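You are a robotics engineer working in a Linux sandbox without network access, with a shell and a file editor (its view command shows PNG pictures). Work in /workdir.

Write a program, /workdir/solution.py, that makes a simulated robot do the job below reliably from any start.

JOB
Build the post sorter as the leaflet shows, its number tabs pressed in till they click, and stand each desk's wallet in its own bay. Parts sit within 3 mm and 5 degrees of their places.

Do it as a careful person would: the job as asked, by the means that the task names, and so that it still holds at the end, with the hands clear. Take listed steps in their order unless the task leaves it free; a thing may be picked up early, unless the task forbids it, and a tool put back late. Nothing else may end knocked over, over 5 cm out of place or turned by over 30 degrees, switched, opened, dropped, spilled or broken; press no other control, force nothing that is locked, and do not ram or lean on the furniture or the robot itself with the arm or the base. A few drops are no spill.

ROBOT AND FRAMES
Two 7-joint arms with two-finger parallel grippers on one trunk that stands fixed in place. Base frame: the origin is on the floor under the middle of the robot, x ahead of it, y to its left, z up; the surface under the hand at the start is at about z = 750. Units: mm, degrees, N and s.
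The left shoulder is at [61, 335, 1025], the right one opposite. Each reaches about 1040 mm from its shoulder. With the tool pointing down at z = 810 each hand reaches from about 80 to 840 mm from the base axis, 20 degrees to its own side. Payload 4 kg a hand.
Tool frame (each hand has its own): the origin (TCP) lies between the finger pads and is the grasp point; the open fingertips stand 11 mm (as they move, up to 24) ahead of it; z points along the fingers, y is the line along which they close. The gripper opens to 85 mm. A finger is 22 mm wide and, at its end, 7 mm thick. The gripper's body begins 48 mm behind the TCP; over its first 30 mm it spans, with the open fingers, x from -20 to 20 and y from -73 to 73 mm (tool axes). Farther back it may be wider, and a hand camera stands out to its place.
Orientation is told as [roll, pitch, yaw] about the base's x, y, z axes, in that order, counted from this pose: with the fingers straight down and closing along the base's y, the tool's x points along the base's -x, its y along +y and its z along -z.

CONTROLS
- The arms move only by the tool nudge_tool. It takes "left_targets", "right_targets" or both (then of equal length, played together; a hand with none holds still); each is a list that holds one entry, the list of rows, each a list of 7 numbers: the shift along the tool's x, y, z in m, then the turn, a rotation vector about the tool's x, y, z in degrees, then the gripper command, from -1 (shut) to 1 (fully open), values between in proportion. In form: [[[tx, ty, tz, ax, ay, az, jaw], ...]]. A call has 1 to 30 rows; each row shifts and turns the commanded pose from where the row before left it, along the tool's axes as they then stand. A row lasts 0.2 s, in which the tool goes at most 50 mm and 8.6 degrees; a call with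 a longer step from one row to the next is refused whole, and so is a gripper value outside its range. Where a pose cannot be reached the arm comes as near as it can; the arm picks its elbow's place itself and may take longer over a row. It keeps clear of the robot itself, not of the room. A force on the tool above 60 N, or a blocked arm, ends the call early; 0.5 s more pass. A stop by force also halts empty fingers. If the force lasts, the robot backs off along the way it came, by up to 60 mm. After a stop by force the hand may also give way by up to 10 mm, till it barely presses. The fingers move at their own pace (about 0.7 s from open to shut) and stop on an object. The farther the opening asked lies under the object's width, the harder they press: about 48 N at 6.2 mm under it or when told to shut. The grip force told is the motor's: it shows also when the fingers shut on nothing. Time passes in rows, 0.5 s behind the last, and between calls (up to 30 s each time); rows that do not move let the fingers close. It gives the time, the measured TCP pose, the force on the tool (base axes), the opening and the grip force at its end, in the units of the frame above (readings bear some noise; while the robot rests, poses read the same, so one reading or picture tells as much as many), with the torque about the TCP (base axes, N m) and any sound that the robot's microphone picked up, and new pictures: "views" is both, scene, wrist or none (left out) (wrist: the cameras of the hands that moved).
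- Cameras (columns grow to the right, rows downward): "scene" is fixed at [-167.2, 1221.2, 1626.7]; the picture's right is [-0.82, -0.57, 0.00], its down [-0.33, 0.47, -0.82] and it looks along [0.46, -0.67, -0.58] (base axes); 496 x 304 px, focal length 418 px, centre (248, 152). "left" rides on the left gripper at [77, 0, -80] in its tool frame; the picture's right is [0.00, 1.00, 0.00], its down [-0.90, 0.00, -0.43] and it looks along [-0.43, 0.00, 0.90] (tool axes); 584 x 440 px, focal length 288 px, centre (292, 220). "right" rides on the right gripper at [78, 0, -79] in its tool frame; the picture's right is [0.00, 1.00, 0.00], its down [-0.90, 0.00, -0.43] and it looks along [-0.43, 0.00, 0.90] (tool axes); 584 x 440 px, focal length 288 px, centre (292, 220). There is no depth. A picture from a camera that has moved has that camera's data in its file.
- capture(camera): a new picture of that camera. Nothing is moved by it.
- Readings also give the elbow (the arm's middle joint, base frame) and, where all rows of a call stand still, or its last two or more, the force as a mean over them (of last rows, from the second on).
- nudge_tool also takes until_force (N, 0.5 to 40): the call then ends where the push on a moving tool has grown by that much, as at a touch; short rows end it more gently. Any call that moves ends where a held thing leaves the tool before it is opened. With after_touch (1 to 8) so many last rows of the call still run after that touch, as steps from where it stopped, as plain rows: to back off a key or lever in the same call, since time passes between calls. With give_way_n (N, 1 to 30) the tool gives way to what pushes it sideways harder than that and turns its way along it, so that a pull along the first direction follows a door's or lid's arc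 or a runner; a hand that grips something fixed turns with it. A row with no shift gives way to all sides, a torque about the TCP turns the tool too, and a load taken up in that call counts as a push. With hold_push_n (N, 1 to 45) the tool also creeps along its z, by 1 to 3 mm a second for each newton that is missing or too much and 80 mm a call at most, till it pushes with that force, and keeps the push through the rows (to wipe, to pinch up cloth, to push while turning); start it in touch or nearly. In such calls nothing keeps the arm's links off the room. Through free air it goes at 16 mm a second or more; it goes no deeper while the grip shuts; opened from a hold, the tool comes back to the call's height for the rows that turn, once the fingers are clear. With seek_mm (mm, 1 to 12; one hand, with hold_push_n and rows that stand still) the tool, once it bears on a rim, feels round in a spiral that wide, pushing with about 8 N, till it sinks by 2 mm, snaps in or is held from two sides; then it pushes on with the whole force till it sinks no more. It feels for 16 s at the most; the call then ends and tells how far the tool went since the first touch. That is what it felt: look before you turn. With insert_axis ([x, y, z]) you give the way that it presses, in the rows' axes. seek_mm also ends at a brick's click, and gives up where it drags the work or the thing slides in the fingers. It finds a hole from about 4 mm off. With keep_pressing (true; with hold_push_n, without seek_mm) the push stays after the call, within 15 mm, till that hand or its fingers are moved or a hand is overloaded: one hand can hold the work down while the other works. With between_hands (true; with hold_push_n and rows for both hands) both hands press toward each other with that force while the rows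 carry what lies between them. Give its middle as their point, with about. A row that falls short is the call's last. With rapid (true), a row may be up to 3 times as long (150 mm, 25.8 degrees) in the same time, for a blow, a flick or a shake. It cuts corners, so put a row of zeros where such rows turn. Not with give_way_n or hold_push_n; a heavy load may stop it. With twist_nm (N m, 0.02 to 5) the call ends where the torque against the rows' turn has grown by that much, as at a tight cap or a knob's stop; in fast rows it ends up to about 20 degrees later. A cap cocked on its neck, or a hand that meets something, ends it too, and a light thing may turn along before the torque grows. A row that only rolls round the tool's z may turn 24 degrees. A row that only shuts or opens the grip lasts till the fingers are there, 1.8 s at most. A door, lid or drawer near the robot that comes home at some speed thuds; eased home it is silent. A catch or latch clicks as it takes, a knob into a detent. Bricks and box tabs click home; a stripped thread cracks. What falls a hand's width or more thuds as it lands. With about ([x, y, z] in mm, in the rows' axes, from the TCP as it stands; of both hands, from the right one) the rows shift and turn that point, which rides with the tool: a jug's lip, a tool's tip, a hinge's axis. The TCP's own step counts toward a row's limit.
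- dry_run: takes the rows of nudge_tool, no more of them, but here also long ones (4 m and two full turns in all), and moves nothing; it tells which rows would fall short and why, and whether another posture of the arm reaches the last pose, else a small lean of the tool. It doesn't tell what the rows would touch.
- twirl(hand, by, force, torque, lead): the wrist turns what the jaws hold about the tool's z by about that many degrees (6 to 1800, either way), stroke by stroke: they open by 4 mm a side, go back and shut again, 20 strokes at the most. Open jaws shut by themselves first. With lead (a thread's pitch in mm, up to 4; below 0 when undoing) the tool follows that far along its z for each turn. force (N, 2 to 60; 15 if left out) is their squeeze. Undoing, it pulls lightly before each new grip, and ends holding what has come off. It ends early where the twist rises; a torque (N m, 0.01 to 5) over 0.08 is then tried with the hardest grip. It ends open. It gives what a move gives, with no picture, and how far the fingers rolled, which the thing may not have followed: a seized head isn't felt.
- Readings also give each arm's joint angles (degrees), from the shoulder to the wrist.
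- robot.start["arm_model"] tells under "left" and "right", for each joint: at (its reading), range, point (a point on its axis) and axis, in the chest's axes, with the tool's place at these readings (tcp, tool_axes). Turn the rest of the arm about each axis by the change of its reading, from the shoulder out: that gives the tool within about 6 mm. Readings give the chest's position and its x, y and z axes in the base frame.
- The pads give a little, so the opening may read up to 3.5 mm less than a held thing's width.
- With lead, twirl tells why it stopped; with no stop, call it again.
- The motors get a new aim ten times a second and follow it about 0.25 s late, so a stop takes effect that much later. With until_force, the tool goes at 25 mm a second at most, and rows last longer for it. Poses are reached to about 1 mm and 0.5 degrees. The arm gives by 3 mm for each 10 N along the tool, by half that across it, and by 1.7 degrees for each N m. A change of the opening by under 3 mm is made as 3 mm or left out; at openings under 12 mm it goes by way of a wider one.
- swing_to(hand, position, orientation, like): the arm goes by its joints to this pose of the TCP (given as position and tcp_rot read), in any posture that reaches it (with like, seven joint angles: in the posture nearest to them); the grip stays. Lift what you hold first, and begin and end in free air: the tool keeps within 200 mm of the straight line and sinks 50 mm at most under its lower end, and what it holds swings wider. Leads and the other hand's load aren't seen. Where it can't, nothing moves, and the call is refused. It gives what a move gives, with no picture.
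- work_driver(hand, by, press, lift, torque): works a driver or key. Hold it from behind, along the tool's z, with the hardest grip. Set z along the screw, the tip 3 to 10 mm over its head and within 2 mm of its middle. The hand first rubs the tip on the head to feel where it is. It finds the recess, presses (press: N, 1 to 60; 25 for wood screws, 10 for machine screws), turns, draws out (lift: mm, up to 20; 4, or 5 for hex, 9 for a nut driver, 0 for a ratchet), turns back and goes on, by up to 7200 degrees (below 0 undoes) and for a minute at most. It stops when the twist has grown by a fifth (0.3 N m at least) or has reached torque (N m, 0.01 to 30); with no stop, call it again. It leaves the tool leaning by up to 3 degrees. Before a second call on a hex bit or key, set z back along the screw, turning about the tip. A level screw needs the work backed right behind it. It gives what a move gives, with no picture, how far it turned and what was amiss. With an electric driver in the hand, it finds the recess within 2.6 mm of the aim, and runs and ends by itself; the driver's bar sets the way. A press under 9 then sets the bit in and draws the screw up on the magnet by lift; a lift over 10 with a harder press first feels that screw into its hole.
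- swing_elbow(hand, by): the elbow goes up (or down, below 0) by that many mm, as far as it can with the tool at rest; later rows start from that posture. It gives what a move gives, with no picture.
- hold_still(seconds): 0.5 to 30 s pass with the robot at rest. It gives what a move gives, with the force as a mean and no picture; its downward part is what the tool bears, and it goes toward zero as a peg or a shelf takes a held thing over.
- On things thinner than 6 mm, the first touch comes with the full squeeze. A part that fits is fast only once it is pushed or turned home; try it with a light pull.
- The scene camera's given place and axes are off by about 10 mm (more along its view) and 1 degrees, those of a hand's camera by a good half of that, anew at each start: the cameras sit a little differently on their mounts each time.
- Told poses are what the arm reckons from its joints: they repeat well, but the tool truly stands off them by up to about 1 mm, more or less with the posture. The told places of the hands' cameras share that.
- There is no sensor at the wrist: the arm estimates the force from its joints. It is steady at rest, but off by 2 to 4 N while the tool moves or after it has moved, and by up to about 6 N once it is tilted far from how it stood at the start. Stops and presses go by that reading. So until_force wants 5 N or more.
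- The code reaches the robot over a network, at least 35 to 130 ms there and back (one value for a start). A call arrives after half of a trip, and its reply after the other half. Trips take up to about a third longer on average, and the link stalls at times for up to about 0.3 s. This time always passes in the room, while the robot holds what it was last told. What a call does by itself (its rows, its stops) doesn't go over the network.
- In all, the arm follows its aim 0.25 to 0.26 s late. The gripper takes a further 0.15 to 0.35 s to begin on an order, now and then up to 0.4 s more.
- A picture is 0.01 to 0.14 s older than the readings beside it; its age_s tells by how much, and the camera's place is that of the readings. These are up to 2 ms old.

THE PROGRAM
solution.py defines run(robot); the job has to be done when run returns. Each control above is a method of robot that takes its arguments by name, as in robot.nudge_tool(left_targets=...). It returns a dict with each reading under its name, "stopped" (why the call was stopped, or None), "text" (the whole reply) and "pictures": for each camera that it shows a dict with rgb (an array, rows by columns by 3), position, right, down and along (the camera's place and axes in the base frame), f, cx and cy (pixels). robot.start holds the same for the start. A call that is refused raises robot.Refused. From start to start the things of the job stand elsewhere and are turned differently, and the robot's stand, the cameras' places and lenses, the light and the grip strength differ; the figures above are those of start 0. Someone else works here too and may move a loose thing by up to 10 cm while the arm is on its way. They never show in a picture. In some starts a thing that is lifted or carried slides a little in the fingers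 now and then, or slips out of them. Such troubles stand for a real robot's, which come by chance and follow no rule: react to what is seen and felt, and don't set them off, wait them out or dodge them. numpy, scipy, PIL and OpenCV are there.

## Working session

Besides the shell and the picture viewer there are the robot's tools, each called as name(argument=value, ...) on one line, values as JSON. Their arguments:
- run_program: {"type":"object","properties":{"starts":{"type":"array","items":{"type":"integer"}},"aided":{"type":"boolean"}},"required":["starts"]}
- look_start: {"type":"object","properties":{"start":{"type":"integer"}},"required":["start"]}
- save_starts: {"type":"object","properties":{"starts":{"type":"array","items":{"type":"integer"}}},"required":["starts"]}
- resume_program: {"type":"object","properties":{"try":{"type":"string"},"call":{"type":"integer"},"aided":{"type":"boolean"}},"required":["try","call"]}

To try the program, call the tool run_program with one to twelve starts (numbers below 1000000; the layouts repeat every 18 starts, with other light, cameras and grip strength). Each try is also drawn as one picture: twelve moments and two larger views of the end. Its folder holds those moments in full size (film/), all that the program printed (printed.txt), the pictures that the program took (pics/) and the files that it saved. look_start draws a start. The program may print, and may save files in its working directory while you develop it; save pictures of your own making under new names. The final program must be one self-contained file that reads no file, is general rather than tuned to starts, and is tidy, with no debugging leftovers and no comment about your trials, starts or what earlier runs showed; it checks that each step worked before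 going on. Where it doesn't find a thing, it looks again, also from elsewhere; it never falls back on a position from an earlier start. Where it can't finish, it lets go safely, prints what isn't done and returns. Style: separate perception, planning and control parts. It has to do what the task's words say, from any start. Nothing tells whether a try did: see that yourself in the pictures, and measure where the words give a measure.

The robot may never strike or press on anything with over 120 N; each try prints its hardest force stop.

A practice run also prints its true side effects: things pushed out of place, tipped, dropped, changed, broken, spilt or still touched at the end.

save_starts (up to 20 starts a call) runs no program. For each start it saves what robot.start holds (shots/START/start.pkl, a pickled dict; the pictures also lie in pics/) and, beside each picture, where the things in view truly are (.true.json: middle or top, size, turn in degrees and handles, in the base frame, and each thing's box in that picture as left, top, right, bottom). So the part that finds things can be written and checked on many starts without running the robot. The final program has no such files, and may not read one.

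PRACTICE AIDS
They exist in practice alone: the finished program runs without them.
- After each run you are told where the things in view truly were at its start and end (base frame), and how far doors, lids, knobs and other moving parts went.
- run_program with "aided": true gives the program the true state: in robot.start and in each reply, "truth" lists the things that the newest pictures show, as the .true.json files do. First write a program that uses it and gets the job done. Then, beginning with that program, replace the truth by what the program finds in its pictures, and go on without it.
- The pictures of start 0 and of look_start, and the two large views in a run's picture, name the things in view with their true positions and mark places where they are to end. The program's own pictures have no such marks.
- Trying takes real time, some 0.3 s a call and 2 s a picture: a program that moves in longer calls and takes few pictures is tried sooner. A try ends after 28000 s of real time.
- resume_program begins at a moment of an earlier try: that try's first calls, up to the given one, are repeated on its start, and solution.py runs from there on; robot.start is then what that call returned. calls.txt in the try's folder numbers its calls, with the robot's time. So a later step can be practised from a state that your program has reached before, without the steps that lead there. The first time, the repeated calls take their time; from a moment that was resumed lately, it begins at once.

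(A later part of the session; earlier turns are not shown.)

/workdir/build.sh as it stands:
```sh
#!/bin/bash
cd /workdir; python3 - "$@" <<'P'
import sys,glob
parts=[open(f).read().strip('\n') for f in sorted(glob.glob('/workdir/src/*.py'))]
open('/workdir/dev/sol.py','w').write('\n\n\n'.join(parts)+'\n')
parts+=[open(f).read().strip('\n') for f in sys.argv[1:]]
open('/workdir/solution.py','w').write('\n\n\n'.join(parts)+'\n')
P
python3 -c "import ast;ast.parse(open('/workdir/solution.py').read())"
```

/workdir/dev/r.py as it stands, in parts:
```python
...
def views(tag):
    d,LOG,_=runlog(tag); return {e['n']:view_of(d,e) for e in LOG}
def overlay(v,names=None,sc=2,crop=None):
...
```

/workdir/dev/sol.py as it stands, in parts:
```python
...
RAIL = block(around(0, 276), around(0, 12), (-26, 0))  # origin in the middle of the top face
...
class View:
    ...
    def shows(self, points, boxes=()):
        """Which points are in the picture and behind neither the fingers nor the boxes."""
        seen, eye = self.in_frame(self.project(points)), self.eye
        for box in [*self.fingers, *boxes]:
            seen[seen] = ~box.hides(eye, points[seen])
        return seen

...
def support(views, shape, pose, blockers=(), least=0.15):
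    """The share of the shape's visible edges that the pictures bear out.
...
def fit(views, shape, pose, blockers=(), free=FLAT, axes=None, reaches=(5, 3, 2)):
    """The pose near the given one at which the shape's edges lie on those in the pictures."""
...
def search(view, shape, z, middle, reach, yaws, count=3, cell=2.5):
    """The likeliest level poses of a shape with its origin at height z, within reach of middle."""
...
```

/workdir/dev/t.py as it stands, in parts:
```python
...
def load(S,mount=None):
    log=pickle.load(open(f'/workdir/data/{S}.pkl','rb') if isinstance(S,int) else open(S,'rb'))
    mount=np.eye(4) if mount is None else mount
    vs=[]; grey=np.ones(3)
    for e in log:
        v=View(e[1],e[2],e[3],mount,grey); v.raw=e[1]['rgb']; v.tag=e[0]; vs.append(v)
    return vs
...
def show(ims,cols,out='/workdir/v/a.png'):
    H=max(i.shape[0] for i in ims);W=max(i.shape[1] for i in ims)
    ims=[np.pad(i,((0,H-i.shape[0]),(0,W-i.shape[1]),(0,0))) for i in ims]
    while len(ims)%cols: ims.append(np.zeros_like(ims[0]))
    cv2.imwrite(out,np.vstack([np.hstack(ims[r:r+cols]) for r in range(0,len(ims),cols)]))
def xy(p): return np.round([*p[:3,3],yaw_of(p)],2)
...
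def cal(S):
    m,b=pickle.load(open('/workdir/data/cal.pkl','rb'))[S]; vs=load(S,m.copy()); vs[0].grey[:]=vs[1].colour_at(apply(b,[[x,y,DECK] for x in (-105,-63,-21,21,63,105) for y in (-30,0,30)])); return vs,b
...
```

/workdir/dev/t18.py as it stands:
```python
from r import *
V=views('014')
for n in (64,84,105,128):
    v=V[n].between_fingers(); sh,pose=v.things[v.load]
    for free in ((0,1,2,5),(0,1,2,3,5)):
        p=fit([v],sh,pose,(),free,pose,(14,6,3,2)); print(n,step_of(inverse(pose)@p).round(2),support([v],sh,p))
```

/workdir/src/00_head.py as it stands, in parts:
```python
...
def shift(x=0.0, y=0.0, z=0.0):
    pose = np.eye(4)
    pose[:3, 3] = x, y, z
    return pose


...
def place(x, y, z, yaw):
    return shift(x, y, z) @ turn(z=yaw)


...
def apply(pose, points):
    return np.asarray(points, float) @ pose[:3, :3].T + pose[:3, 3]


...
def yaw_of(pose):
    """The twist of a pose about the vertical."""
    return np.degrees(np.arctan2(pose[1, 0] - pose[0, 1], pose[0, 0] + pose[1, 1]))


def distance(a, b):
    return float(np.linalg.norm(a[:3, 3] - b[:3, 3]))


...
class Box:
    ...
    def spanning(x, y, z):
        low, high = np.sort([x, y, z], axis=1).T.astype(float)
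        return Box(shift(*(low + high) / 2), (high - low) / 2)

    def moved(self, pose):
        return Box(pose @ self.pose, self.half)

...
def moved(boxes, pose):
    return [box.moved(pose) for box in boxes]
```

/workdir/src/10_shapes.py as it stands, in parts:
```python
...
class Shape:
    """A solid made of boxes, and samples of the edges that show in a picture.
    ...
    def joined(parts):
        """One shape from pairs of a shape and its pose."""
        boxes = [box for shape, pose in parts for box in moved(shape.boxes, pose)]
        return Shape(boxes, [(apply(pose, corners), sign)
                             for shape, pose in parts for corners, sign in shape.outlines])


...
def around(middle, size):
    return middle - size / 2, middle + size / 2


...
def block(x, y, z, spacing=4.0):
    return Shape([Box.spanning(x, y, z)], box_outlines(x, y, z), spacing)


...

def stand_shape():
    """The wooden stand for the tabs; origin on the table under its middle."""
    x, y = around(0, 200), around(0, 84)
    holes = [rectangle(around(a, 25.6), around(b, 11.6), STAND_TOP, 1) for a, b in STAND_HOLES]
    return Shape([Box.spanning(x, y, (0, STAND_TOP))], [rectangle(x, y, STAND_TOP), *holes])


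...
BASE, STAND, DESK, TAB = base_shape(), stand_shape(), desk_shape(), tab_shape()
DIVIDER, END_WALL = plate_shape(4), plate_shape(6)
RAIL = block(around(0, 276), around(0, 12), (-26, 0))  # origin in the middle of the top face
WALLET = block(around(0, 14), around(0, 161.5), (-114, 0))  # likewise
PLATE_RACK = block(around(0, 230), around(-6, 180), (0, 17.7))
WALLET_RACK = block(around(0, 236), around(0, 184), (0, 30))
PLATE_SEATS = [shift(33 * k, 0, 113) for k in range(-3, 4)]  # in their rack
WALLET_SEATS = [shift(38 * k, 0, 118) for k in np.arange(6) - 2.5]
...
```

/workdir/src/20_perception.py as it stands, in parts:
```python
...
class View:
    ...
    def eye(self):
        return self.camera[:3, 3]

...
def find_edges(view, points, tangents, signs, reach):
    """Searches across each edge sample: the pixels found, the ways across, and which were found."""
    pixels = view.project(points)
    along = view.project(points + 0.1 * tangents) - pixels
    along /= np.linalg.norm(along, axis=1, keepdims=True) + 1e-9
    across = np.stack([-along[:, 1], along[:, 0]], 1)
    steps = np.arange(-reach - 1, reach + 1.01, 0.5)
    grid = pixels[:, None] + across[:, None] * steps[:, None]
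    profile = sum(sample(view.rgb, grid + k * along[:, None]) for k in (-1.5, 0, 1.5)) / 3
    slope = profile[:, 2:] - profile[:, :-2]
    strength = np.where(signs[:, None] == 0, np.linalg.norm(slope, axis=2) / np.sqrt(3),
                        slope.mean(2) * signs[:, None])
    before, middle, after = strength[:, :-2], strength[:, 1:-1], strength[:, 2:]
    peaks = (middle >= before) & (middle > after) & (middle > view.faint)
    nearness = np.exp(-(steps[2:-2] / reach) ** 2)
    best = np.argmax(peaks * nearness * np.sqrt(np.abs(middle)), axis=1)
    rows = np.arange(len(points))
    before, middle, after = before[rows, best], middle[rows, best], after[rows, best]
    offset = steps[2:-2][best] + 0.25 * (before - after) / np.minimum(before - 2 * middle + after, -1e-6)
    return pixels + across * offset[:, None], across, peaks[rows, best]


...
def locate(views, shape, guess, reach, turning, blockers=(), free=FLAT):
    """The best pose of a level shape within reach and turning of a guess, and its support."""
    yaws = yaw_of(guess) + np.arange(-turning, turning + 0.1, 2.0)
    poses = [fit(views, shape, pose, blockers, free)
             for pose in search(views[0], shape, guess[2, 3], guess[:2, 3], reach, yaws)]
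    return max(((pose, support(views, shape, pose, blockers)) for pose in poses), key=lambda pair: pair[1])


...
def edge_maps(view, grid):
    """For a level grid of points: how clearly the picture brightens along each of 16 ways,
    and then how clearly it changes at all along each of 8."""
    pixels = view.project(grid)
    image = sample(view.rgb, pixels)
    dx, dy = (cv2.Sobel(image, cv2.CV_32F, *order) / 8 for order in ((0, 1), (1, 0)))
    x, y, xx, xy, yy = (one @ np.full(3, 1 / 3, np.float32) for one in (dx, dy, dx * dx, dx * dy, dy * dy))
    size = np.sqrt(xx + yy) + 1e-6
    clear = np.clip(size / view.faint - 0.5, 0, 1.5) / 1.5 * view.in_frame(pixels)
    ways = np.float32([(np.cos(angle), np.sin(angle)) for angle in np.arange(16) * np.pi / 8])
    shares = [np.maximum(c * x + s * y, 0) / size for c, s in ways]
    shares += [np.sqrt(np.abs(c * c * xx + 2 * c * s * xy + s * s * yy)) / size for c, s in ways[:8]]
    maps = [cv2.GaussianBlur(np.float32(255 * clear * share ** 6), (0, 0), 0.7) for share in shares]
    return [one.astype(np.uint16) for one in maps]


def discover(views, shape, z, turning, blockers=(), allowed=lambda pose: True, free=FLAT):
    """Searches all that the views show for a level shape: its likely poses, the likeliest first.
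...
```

View /workdir/v/a.png

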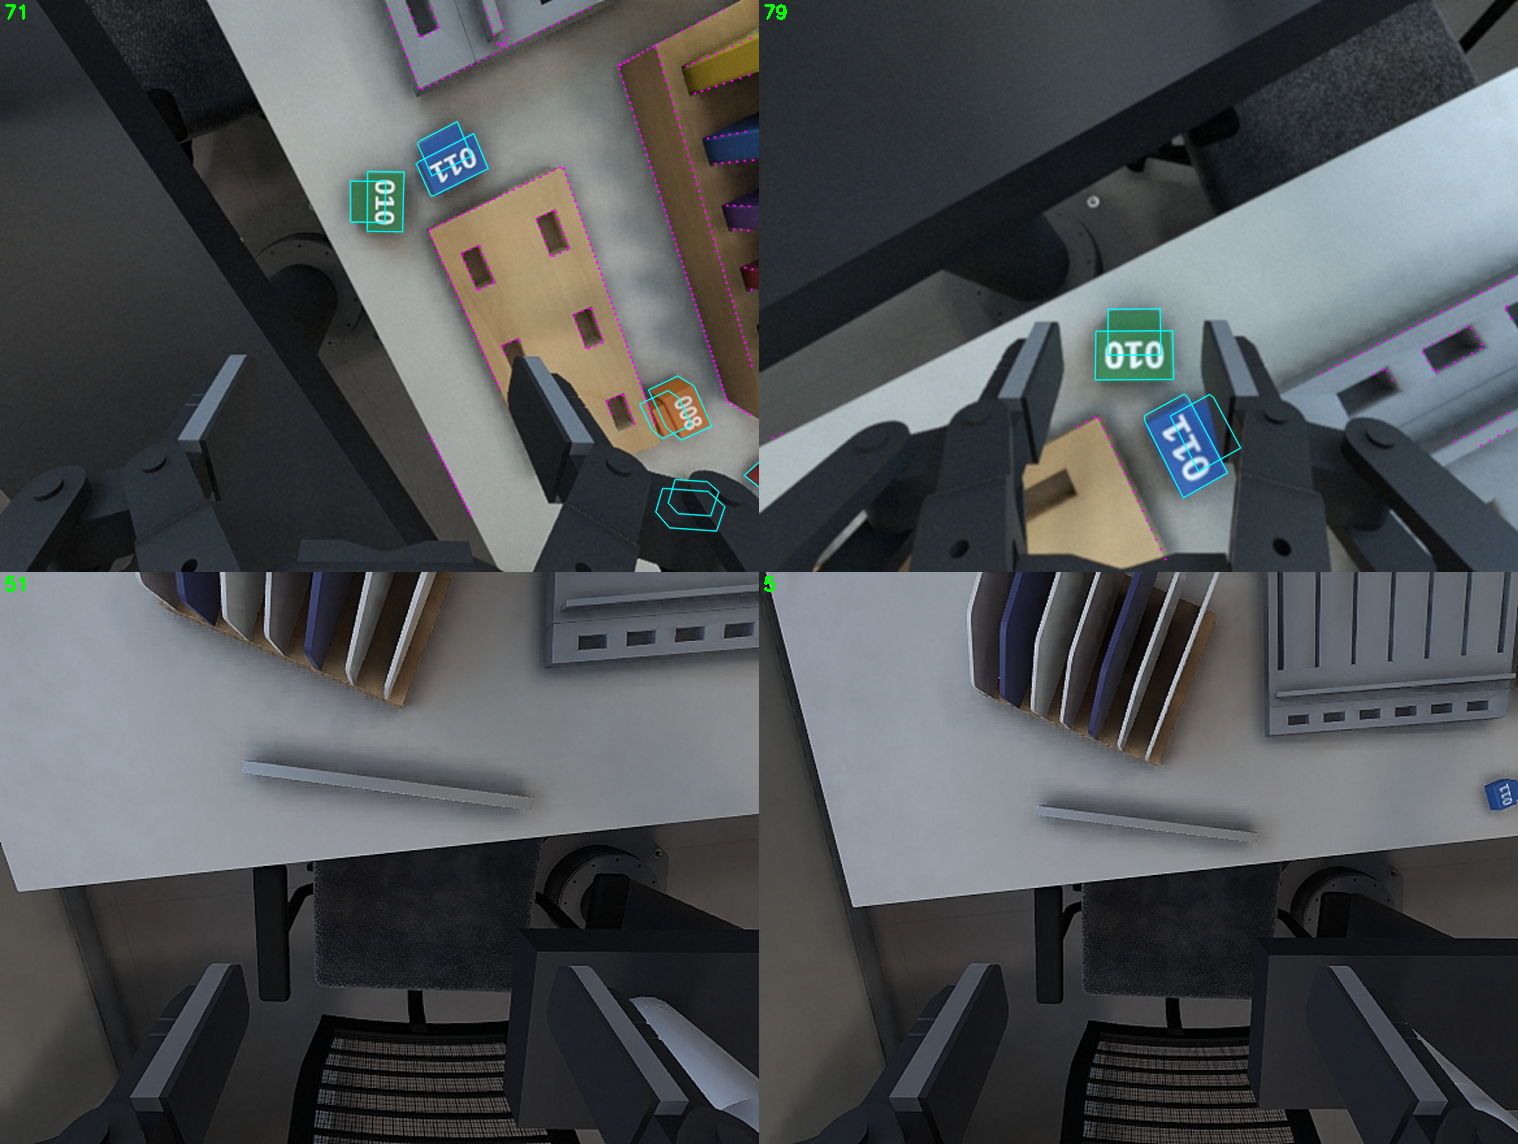

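```bash
cd /workdir && ls runs/015_start0/film; python3 - <<'E'
import cv2,glob
f=sorted(glob.glob('/workdir/runs/015_start0/film/*'))
im=cv2.imread('/workdir/runs/015_start0/film.png'); print(im.shape)
h=im.shape[0]; cv2.imwrite('/workdir/v/a.png',im[int(h*0.55):])
E
```

```text
00_0s.png
01_16s.png
02_29s.png
03_41s.png
04_54s.png
05_76s.png
06_86s.png
07_102s.png
08_127s.png
09_135s.png
10_155s.png
11_166s.png
(1000, 1280, 3)
```

View /workdir/v/a.png

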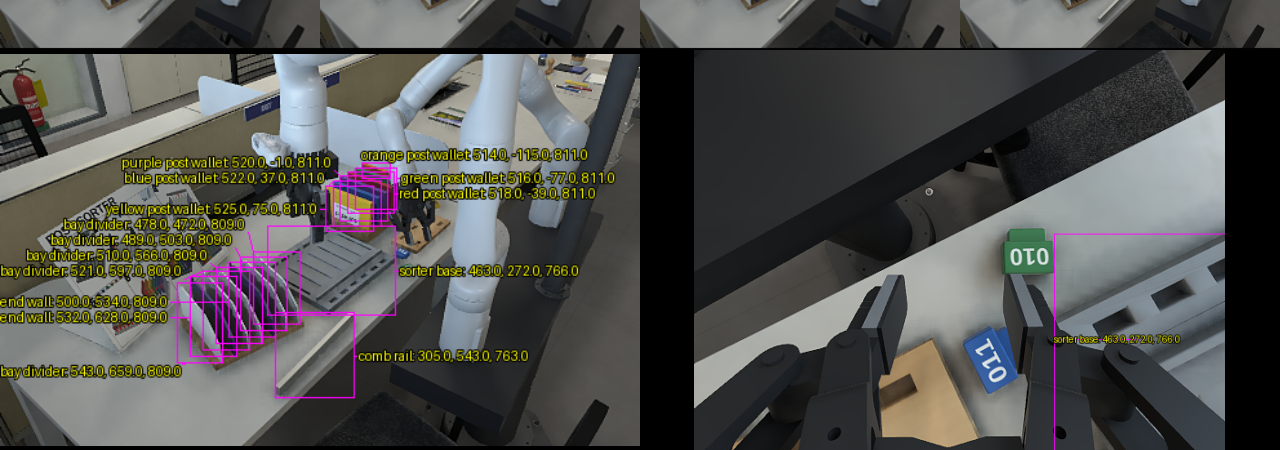

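```bash
cd /workdir/dev; cat > t19.py <<'E'
from r import *
for tag,n,g in (('015_start1',51,place(351,635,776,-97)),('015_start4',51,place(406,594,776,-90))):
    V=views(tag); v=V[n]; bl=[b for k,(s,p) in v.things.items() for b in moved(s.boxes,p)]
    print(v.faint, v.eye,'true',[(k,round(support([w],RAIL,fit([w],RAIL,g,bl),bl,0.3),2)) for k,w in V.items() if w.shows(apply(g,RAIL.points)).mean()>.7])
    for p in search(v,RAIL,776,g[:2,3]+(10,0),45,yaw_of(g)+np.arange(-8,9,2),count=6):
        q=fit([v],RAIL,p,bl); print(xy(p),xy(q),round(support([v],RAIL,q,bl),2))
V=views('015_start1'); W=views('015_start4')
show([overlay(V[51],['x'],4,(170,110,430,210)),overlay(W[51],['x'],4,(170,110,430,210)),overlay(V[8],['x'],4,(170,220,430,320)),overlay(V[36],['x'],4,(150,280,410,380))],1)
E
python3 t19.py
```

```text
1.2 [ 365.82  640.53 1134.19] true [(5, np.float64(0.8)), (8, np.float64(0.95)), (11, np.float64(0.94)), (20, np.float64(0.98)), (36, np.float64(0.96)), (51, np.float64(1.0))]
[363.5 622.5 776.  -99. ] [362.79 623.61 776.   -98.82] 0.6
[ 368.5  632.5  776.  -101. ] [ 367.88  630.4   776.   -101.13] 0.34
[333.5 635.  776.  -99. ] [334.94 633.88 776.   -98.8 ] 0.51
[351. 635. 776. -97.] [349.61 633.97 776.   -97.14] 1.0
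[ 328.5  615.   776.  -101. ] [ 328.58  615.71  776.   -101.26] 0.54
[ 333.5  645.   776.  -101. ] [ 333.92  644.07  776.   -101.19] 0.55
1.2 [ 402.2   590.3  1143.19] true [(7, np.float64(1.0)), (10, np.float64(0.94)), (13, np.float64(0.94)), (22, np.float64(1.0)), (39, np.float64(0.85)), (51, np.float64(0.92))]
[421. 589. 776. -88.] [419.89 589.57 776.   -87.9 ] 0.46
[393.5 601.5 776.  -90. ] [393.45 600.72 776.   -89.64] 0.76
[418.5 599.  776.  -88. ] [417.43 600.27 776.   -89.48] 0.79
[421. 574. 776. -92.] [419.91 573.12 776.   -91.78] 0.45
[388.5 579.  776.  -86. ] [389.06 579.73 776.   -86.8 ] 0.59
[383.5 594.  776.  -88. ] [383.7  595.03 776.   -88.41] 0.54
```

View /workdir/v/a.png

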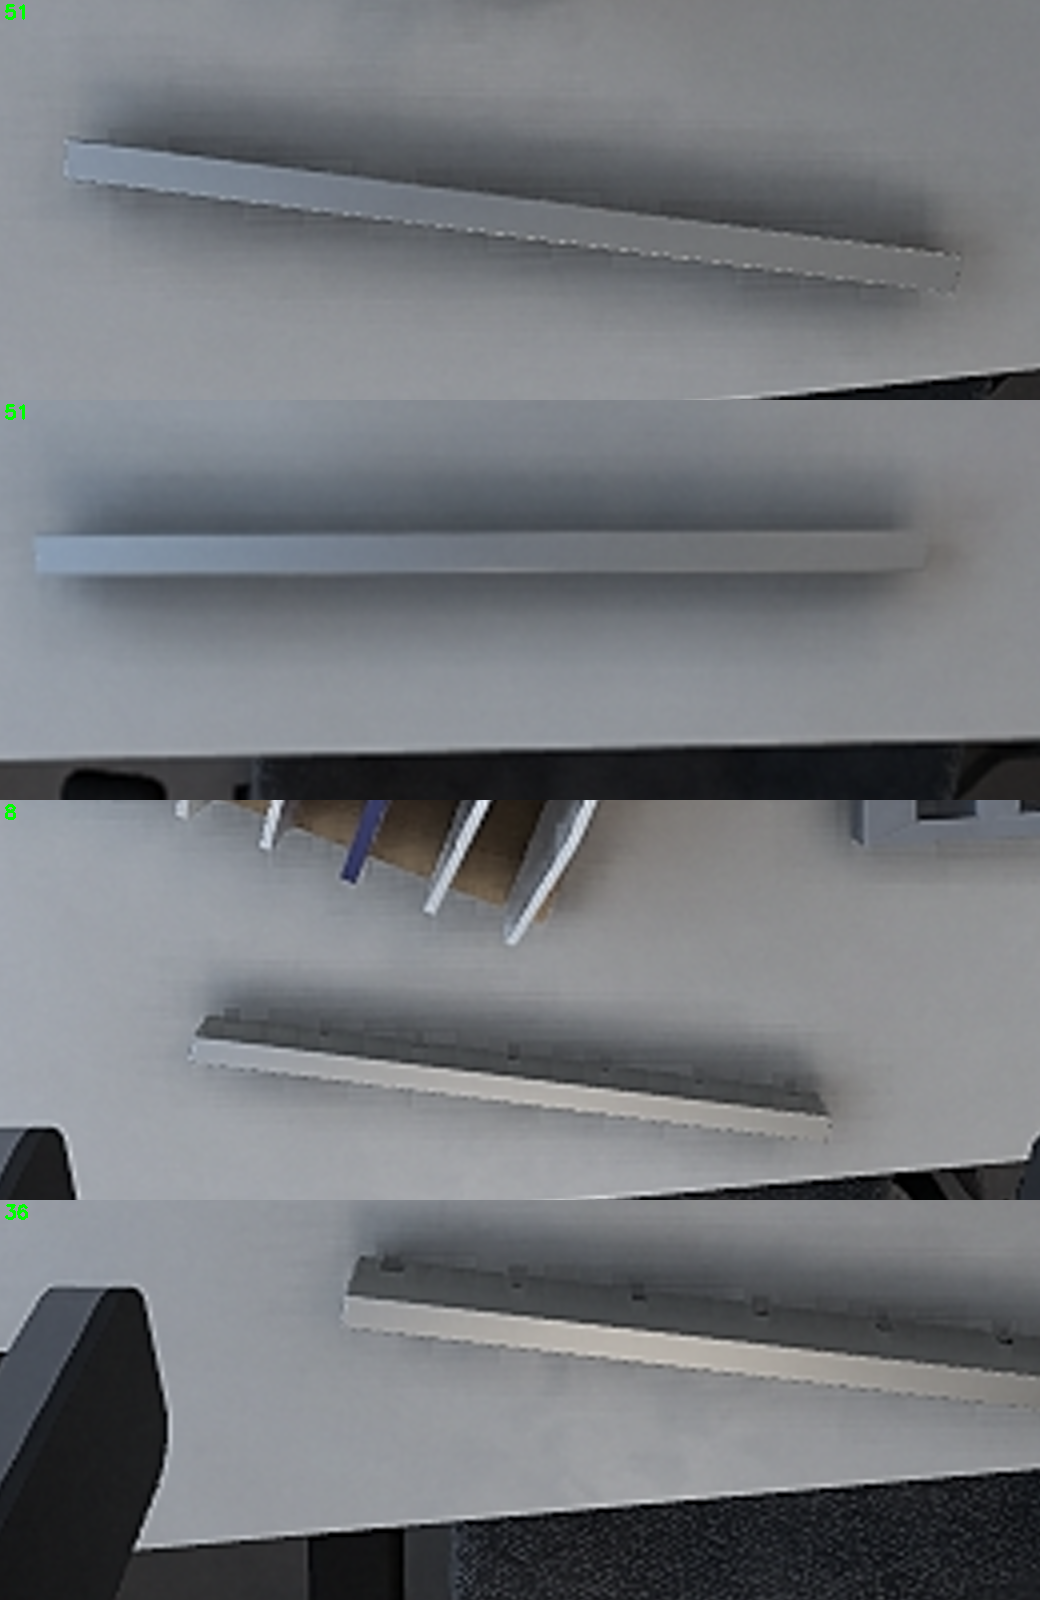

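```bash
cd /workdir && python3 - <<'E'
p='src/20_perception.py'; s=open(p).read()
s=s.replace('''    steps = np.arange(-reach - 1, reach + 1.01, 0.5)
''','''    steps = np.arange(-reach - 7, reach + 7.01, 0.5)
''')
s=s.replace('''    slope = profile[:, 2:] - profile[:, :-2]
''','''    slope = profile[:, 2:] - profile[:, :-2]
    slope = (slope - np.median(slope, axis=1, keepdims=True))[:, 12:-12]  # less that of soft shadows
    steps = steps[14:-14]
''')
s=s.replace("steps[2:-2]","steps")
s=s.replace('''    x, y, xx, xy, yy =''','''    dx, dy = (slope - cv2.medianBlur(slope, 5) for slope in (dx, dy))  # less that of soft shadows
    x, y, xx, xy, yy =''')
open(p,'w').write(s)
p='src/10_shapes.py'; s=open(p).read()
s=s.replace("RAIL = block(around(0, 276), around(0, 12), (-26, 0))  # origin in the middle of the top face\nWALLET = block(around(0, 14), around(0, 161.5), (-114, 0))  # likewise","RAIL = rail_shape()\nWALLET = block(around(0, 14), around(0, 161.5), (-114, 0))  # origin in the middle of the top face")
s=s.replace('''def stand_shape():''','''def rail_shape():
    """Origin in the middle of the top face, which is brighter than the shadows beside it."""
    x, y, z = around(0, 276), around(0, 12), (-26, 0)
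    sides = [([(138 * way, -6 * way, 0), (-138 * way, -6 * way, 0)], 1) for way in (-1, 1)]
    ends = [([(end, -6, 0), (end, 6, 0), (end, 6, -26), (end, -6, -26), (end, -6, 0)], 0) for end in x]
    return Shape([Box.spanning(x, y, z)], sides + ends)


def stand_shape():''')
open(p,'w').write(s)
E
./build.sh; cd dev; cat > t20.py <<'E'
from t import *
from multiprocessing import Pool
W=pickle.load(open('/workdir/data/w.pkl','rb')); WS=pickle.load(open('/workdir/data/worlds.pkl','rb'))
PR=Shape.joined([(PLATE_RACK,np.eye(4))]+[(DIVIDER,s) for s in PLATE_SEATS]); WR=Shape.joined([(WALLET_RACK,np.eye(4))]+[(WALLET,s) for s in WALLET_SEATS])
def one(S):
    vs,b=cal(S); wo=WS[S]; s=f'{S:2}'; P={k:t.pose for k,t in wo.things.items()}
    bl=moved(BASE.boxes,b)+moved(PR.boxes,P['plate rack'])+moved(WR.boxes,P['wallet rack'])
    for name,sh,z,tn,idx,blk,close in (('base',BASE,750,180,[1],[],6),('plate rack',PR,750,180,[0,1],[],13),('wallet rack',WR,750,90,[2],[],3),('stand',STAND,750,90,[2,4],bl,4),('desk',DESK,750,20,[2,4],bl,4),('rail',RAIL,776,90,[0,1,13],bl,17)):
        c=discover([vs[k] for k in idx],sh,z,tn,blk); k=[i for i,p in enumerate(c) if distance(p,P[name])<25]
        v=vs[min(close,len(vs)-1)]; p,sp=locate([v],sh,shift(8,8)@P[name],45,8,blk)
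        wrong=max([support([v],sh,fit([v],sh,P[name]@shift(*d),blk),blk) for d in ((14,0),(-14,0),(0,12),(0,-12))])
        s+=f' |{name[:4]} {k[:1]} {distance(p,P[name]):.1f} {sp:.2f}/{wrong:.2f}'
    return s
for s in Pool(2).imap(one,range(18)): print(s)
E
OMP_NUM_THREADS=1 python3 t20.py; python3 t18.py
```

```text
 0 |base [0] 0.1 0.98/0.57 |plat [0] 1.1 0.79/0.50 |wall [0] 0.4 0.95/0.54 |stan [0] 0.0 1.00/0.55 |desk [0] 0.0 1.00/0.73 |rail [0] 0.6 1.00/0.77
 1 |base [0] 0.4 0.99/0.59 |plat [0] 1.4 0.82/0.60 |wall [0] 0.2 0.94/0.58 |stan [0] 0.5 1.00/0.53 |desk [0] 0.7 1.00/0.73 |rail [0] 0.6 0.98/0.75
 2 |base [0] 0.0 0.93/0.51 |plat [0] 0.8 0.74/0.47 |wall [0] 0.3 0.89/0.51 |stan [0] 0.5 1.00/0.56 |desk [0] 0.2 1.00/0.53 |rail [0] 0.5 0.97/0.72
 3 |base [0] 0.1 0.98/0.58 |plat [0] 0.6 0.77/0.48 |wall [0] 0.6 0.91/0.49 |stan [0] 0.1 0.99/0.58 |desk [0] 0.4 1.00/0.71 |rail [0] 0.4 0.98/0.75
 4 |base [0] 0.1 0.99/0.64 |plat [0] 1.4 0.80/0.50 |wall [] 0.0 0.87/0.48 |stan [0] 0.2 1.00/0.58 |desk [0] 0.2 1.00/0.73 |rail [0] 1.0 1.00/0.69
 5 |base [0] 0.1 0.98/0.57 |plat [0] 0.6 0.78/0.48 |wall [0] 0.5 0.93/0.51 |stan [0] 0.2 1.00/0.50 |desk [0] 0.3 1.00/0.59 |rail [0] 0.4 0.92/0.69
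 6 |base [0] 0.3 0.96/0.54 |plat [0] 1.5 0.73/0.48 |wall [0] 0.5 0.80/0.50 |stan [0] 0.6 1.00/0.62 |desk [0] 0.0 1.00/0.51 |rail [0] 1.9 0.90/0.67
 7 |base [0] 0.2 0.97/0.62 |plat [0] 0.9 0.78/0.50 |wall [0] 0.0 0.91/0.53 |stan [0] 0.4 1.00/0.59 |desk [0] 0.1 1.00/0.68 |rail [0] 0.5 0.89/0.71
 8 |base [0] 0.2 0.99/0.61 |plat [0] 0.6 0.81/0.54 |wall [0] 0.3 0.96/0.55 |stan [0] 0.7 1.00/0.59 |desk [0] 0.0 1.00/0.75 |rail [0] 0.5 0.89/0.70
 9 |base [0] 0.5 0.99/0.54 |plat [0] 1.0 0.80/0.54 |wall [0] 0.4 0.98/0.57 |stan [0] 0.7 1.00/0.50 |desk [0] 0.6 1.00/0.75 |rail [0] 0.8 0.96/0.73
10 |base [0] 0.2 0.98/0.55 |plat [0] 0.1 0.82/0.55 |wall [0] 0.1 0.98/0.53 |stan [0] 0.3 1.00/0.50 |desk [0] 0.3 1.00/0.69 |rail [0] 0.7 0.87/0.70
11 |base [0] 0.3 0.98/0.56 |plat [0] 1.4 0.79/0.50 |wall [0] 0.3 0.84/0.51 |stan [0] 0.9 1.00/0.62 |desk [0] 0.0 1.00/0.90 |rail [0] 1.7 0.84/0.72
12 |base [0] 0.1 0.99/0.58 |plat [0] 0.7 0.79/0.50 |wall [0] 0.1 0.94/0.48 |stan [0] 0.0 0.94/0.58 |desk [0] 0.4 1.00/0.75 |rail [0] 0.5 0.98/0.71
13 |base [0] 0.2 0.98/0.61 |plat [0] 1.1 0.80/0.52 |wall [0] 0.4 0.88/0.53 |stan [0] 0.6 0.99/0.51 |desk [0] 0.4 1.00/0.73 |rail [0] 1.9 0.77/0.53
14 |base [0] 0.1 0.98/0.62 |plat [0] 0.6 0.75/0.47 |wall [0] 0.2 0.89/0.49 |stan [0] 0.2 1.00/0.49 |desk [0] 0.1 1.00/0.55 |rail [0] 0.9 0.95/0.62
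15 |base [0] 0.1 0.97/0.55 |plat [0] 0.5 0.78/0.50 |wall [0] 0.2 0.93/0.52 |stan [0] 0.0 1.00/0.62 |desk [0] 0.4 1.00/0.71 |rail [0] 0.6 1.00/0.71
16 |base [0] 0.2 0.99/0.55 |plat [0] 1.5 0.76/0.49 |wall [] 0.0 0.87/0.48 |stan [0] 1.1 1.00/0.51 |desk [0] 0.9 1.00/0.73 |rail [0] 0.6 0.86/0.67
17 |base [0] 0.3 0.97/0.55 |plat [0] 1.4 0.77/0.47 |wall [0] 0.0 0.93/0.54 |stan [0] 0.4 1.00/0.52 |desk [0] 0.2 1.00/0.58 |rail [0] 1.4 1.00/0.77
64 [ 0.54 -0.19  0.03  0.   -0.   -0.09] 0.8881487739665893
64 [ 0.52 -0.12 -0.1  -0.26 -0.   -0.11] 0.9041275205427909
84 [ 0.29  0.14 -0.16  0.    0.   -0.07] 0.9360850136951938
84 [ 0.29  0.24 -0.32 -0.43 -0.   -0.08] 0.9360850136951938
105 [ 0.13  0.34 -0.16 -0.    0.   -0.05] 0.9154926958240551
105 [ 0.13  0.26 -0.03  0.35 -0.   -0.05] 0.9001277314284286
128 [ 0.38  0.3  -4.52 -0.    0.   -0.07] 0.9161369720433861
128 [ 0.38  0.27 -4.57  0.2  -0.   -0.07] 0.9161369720433861
```

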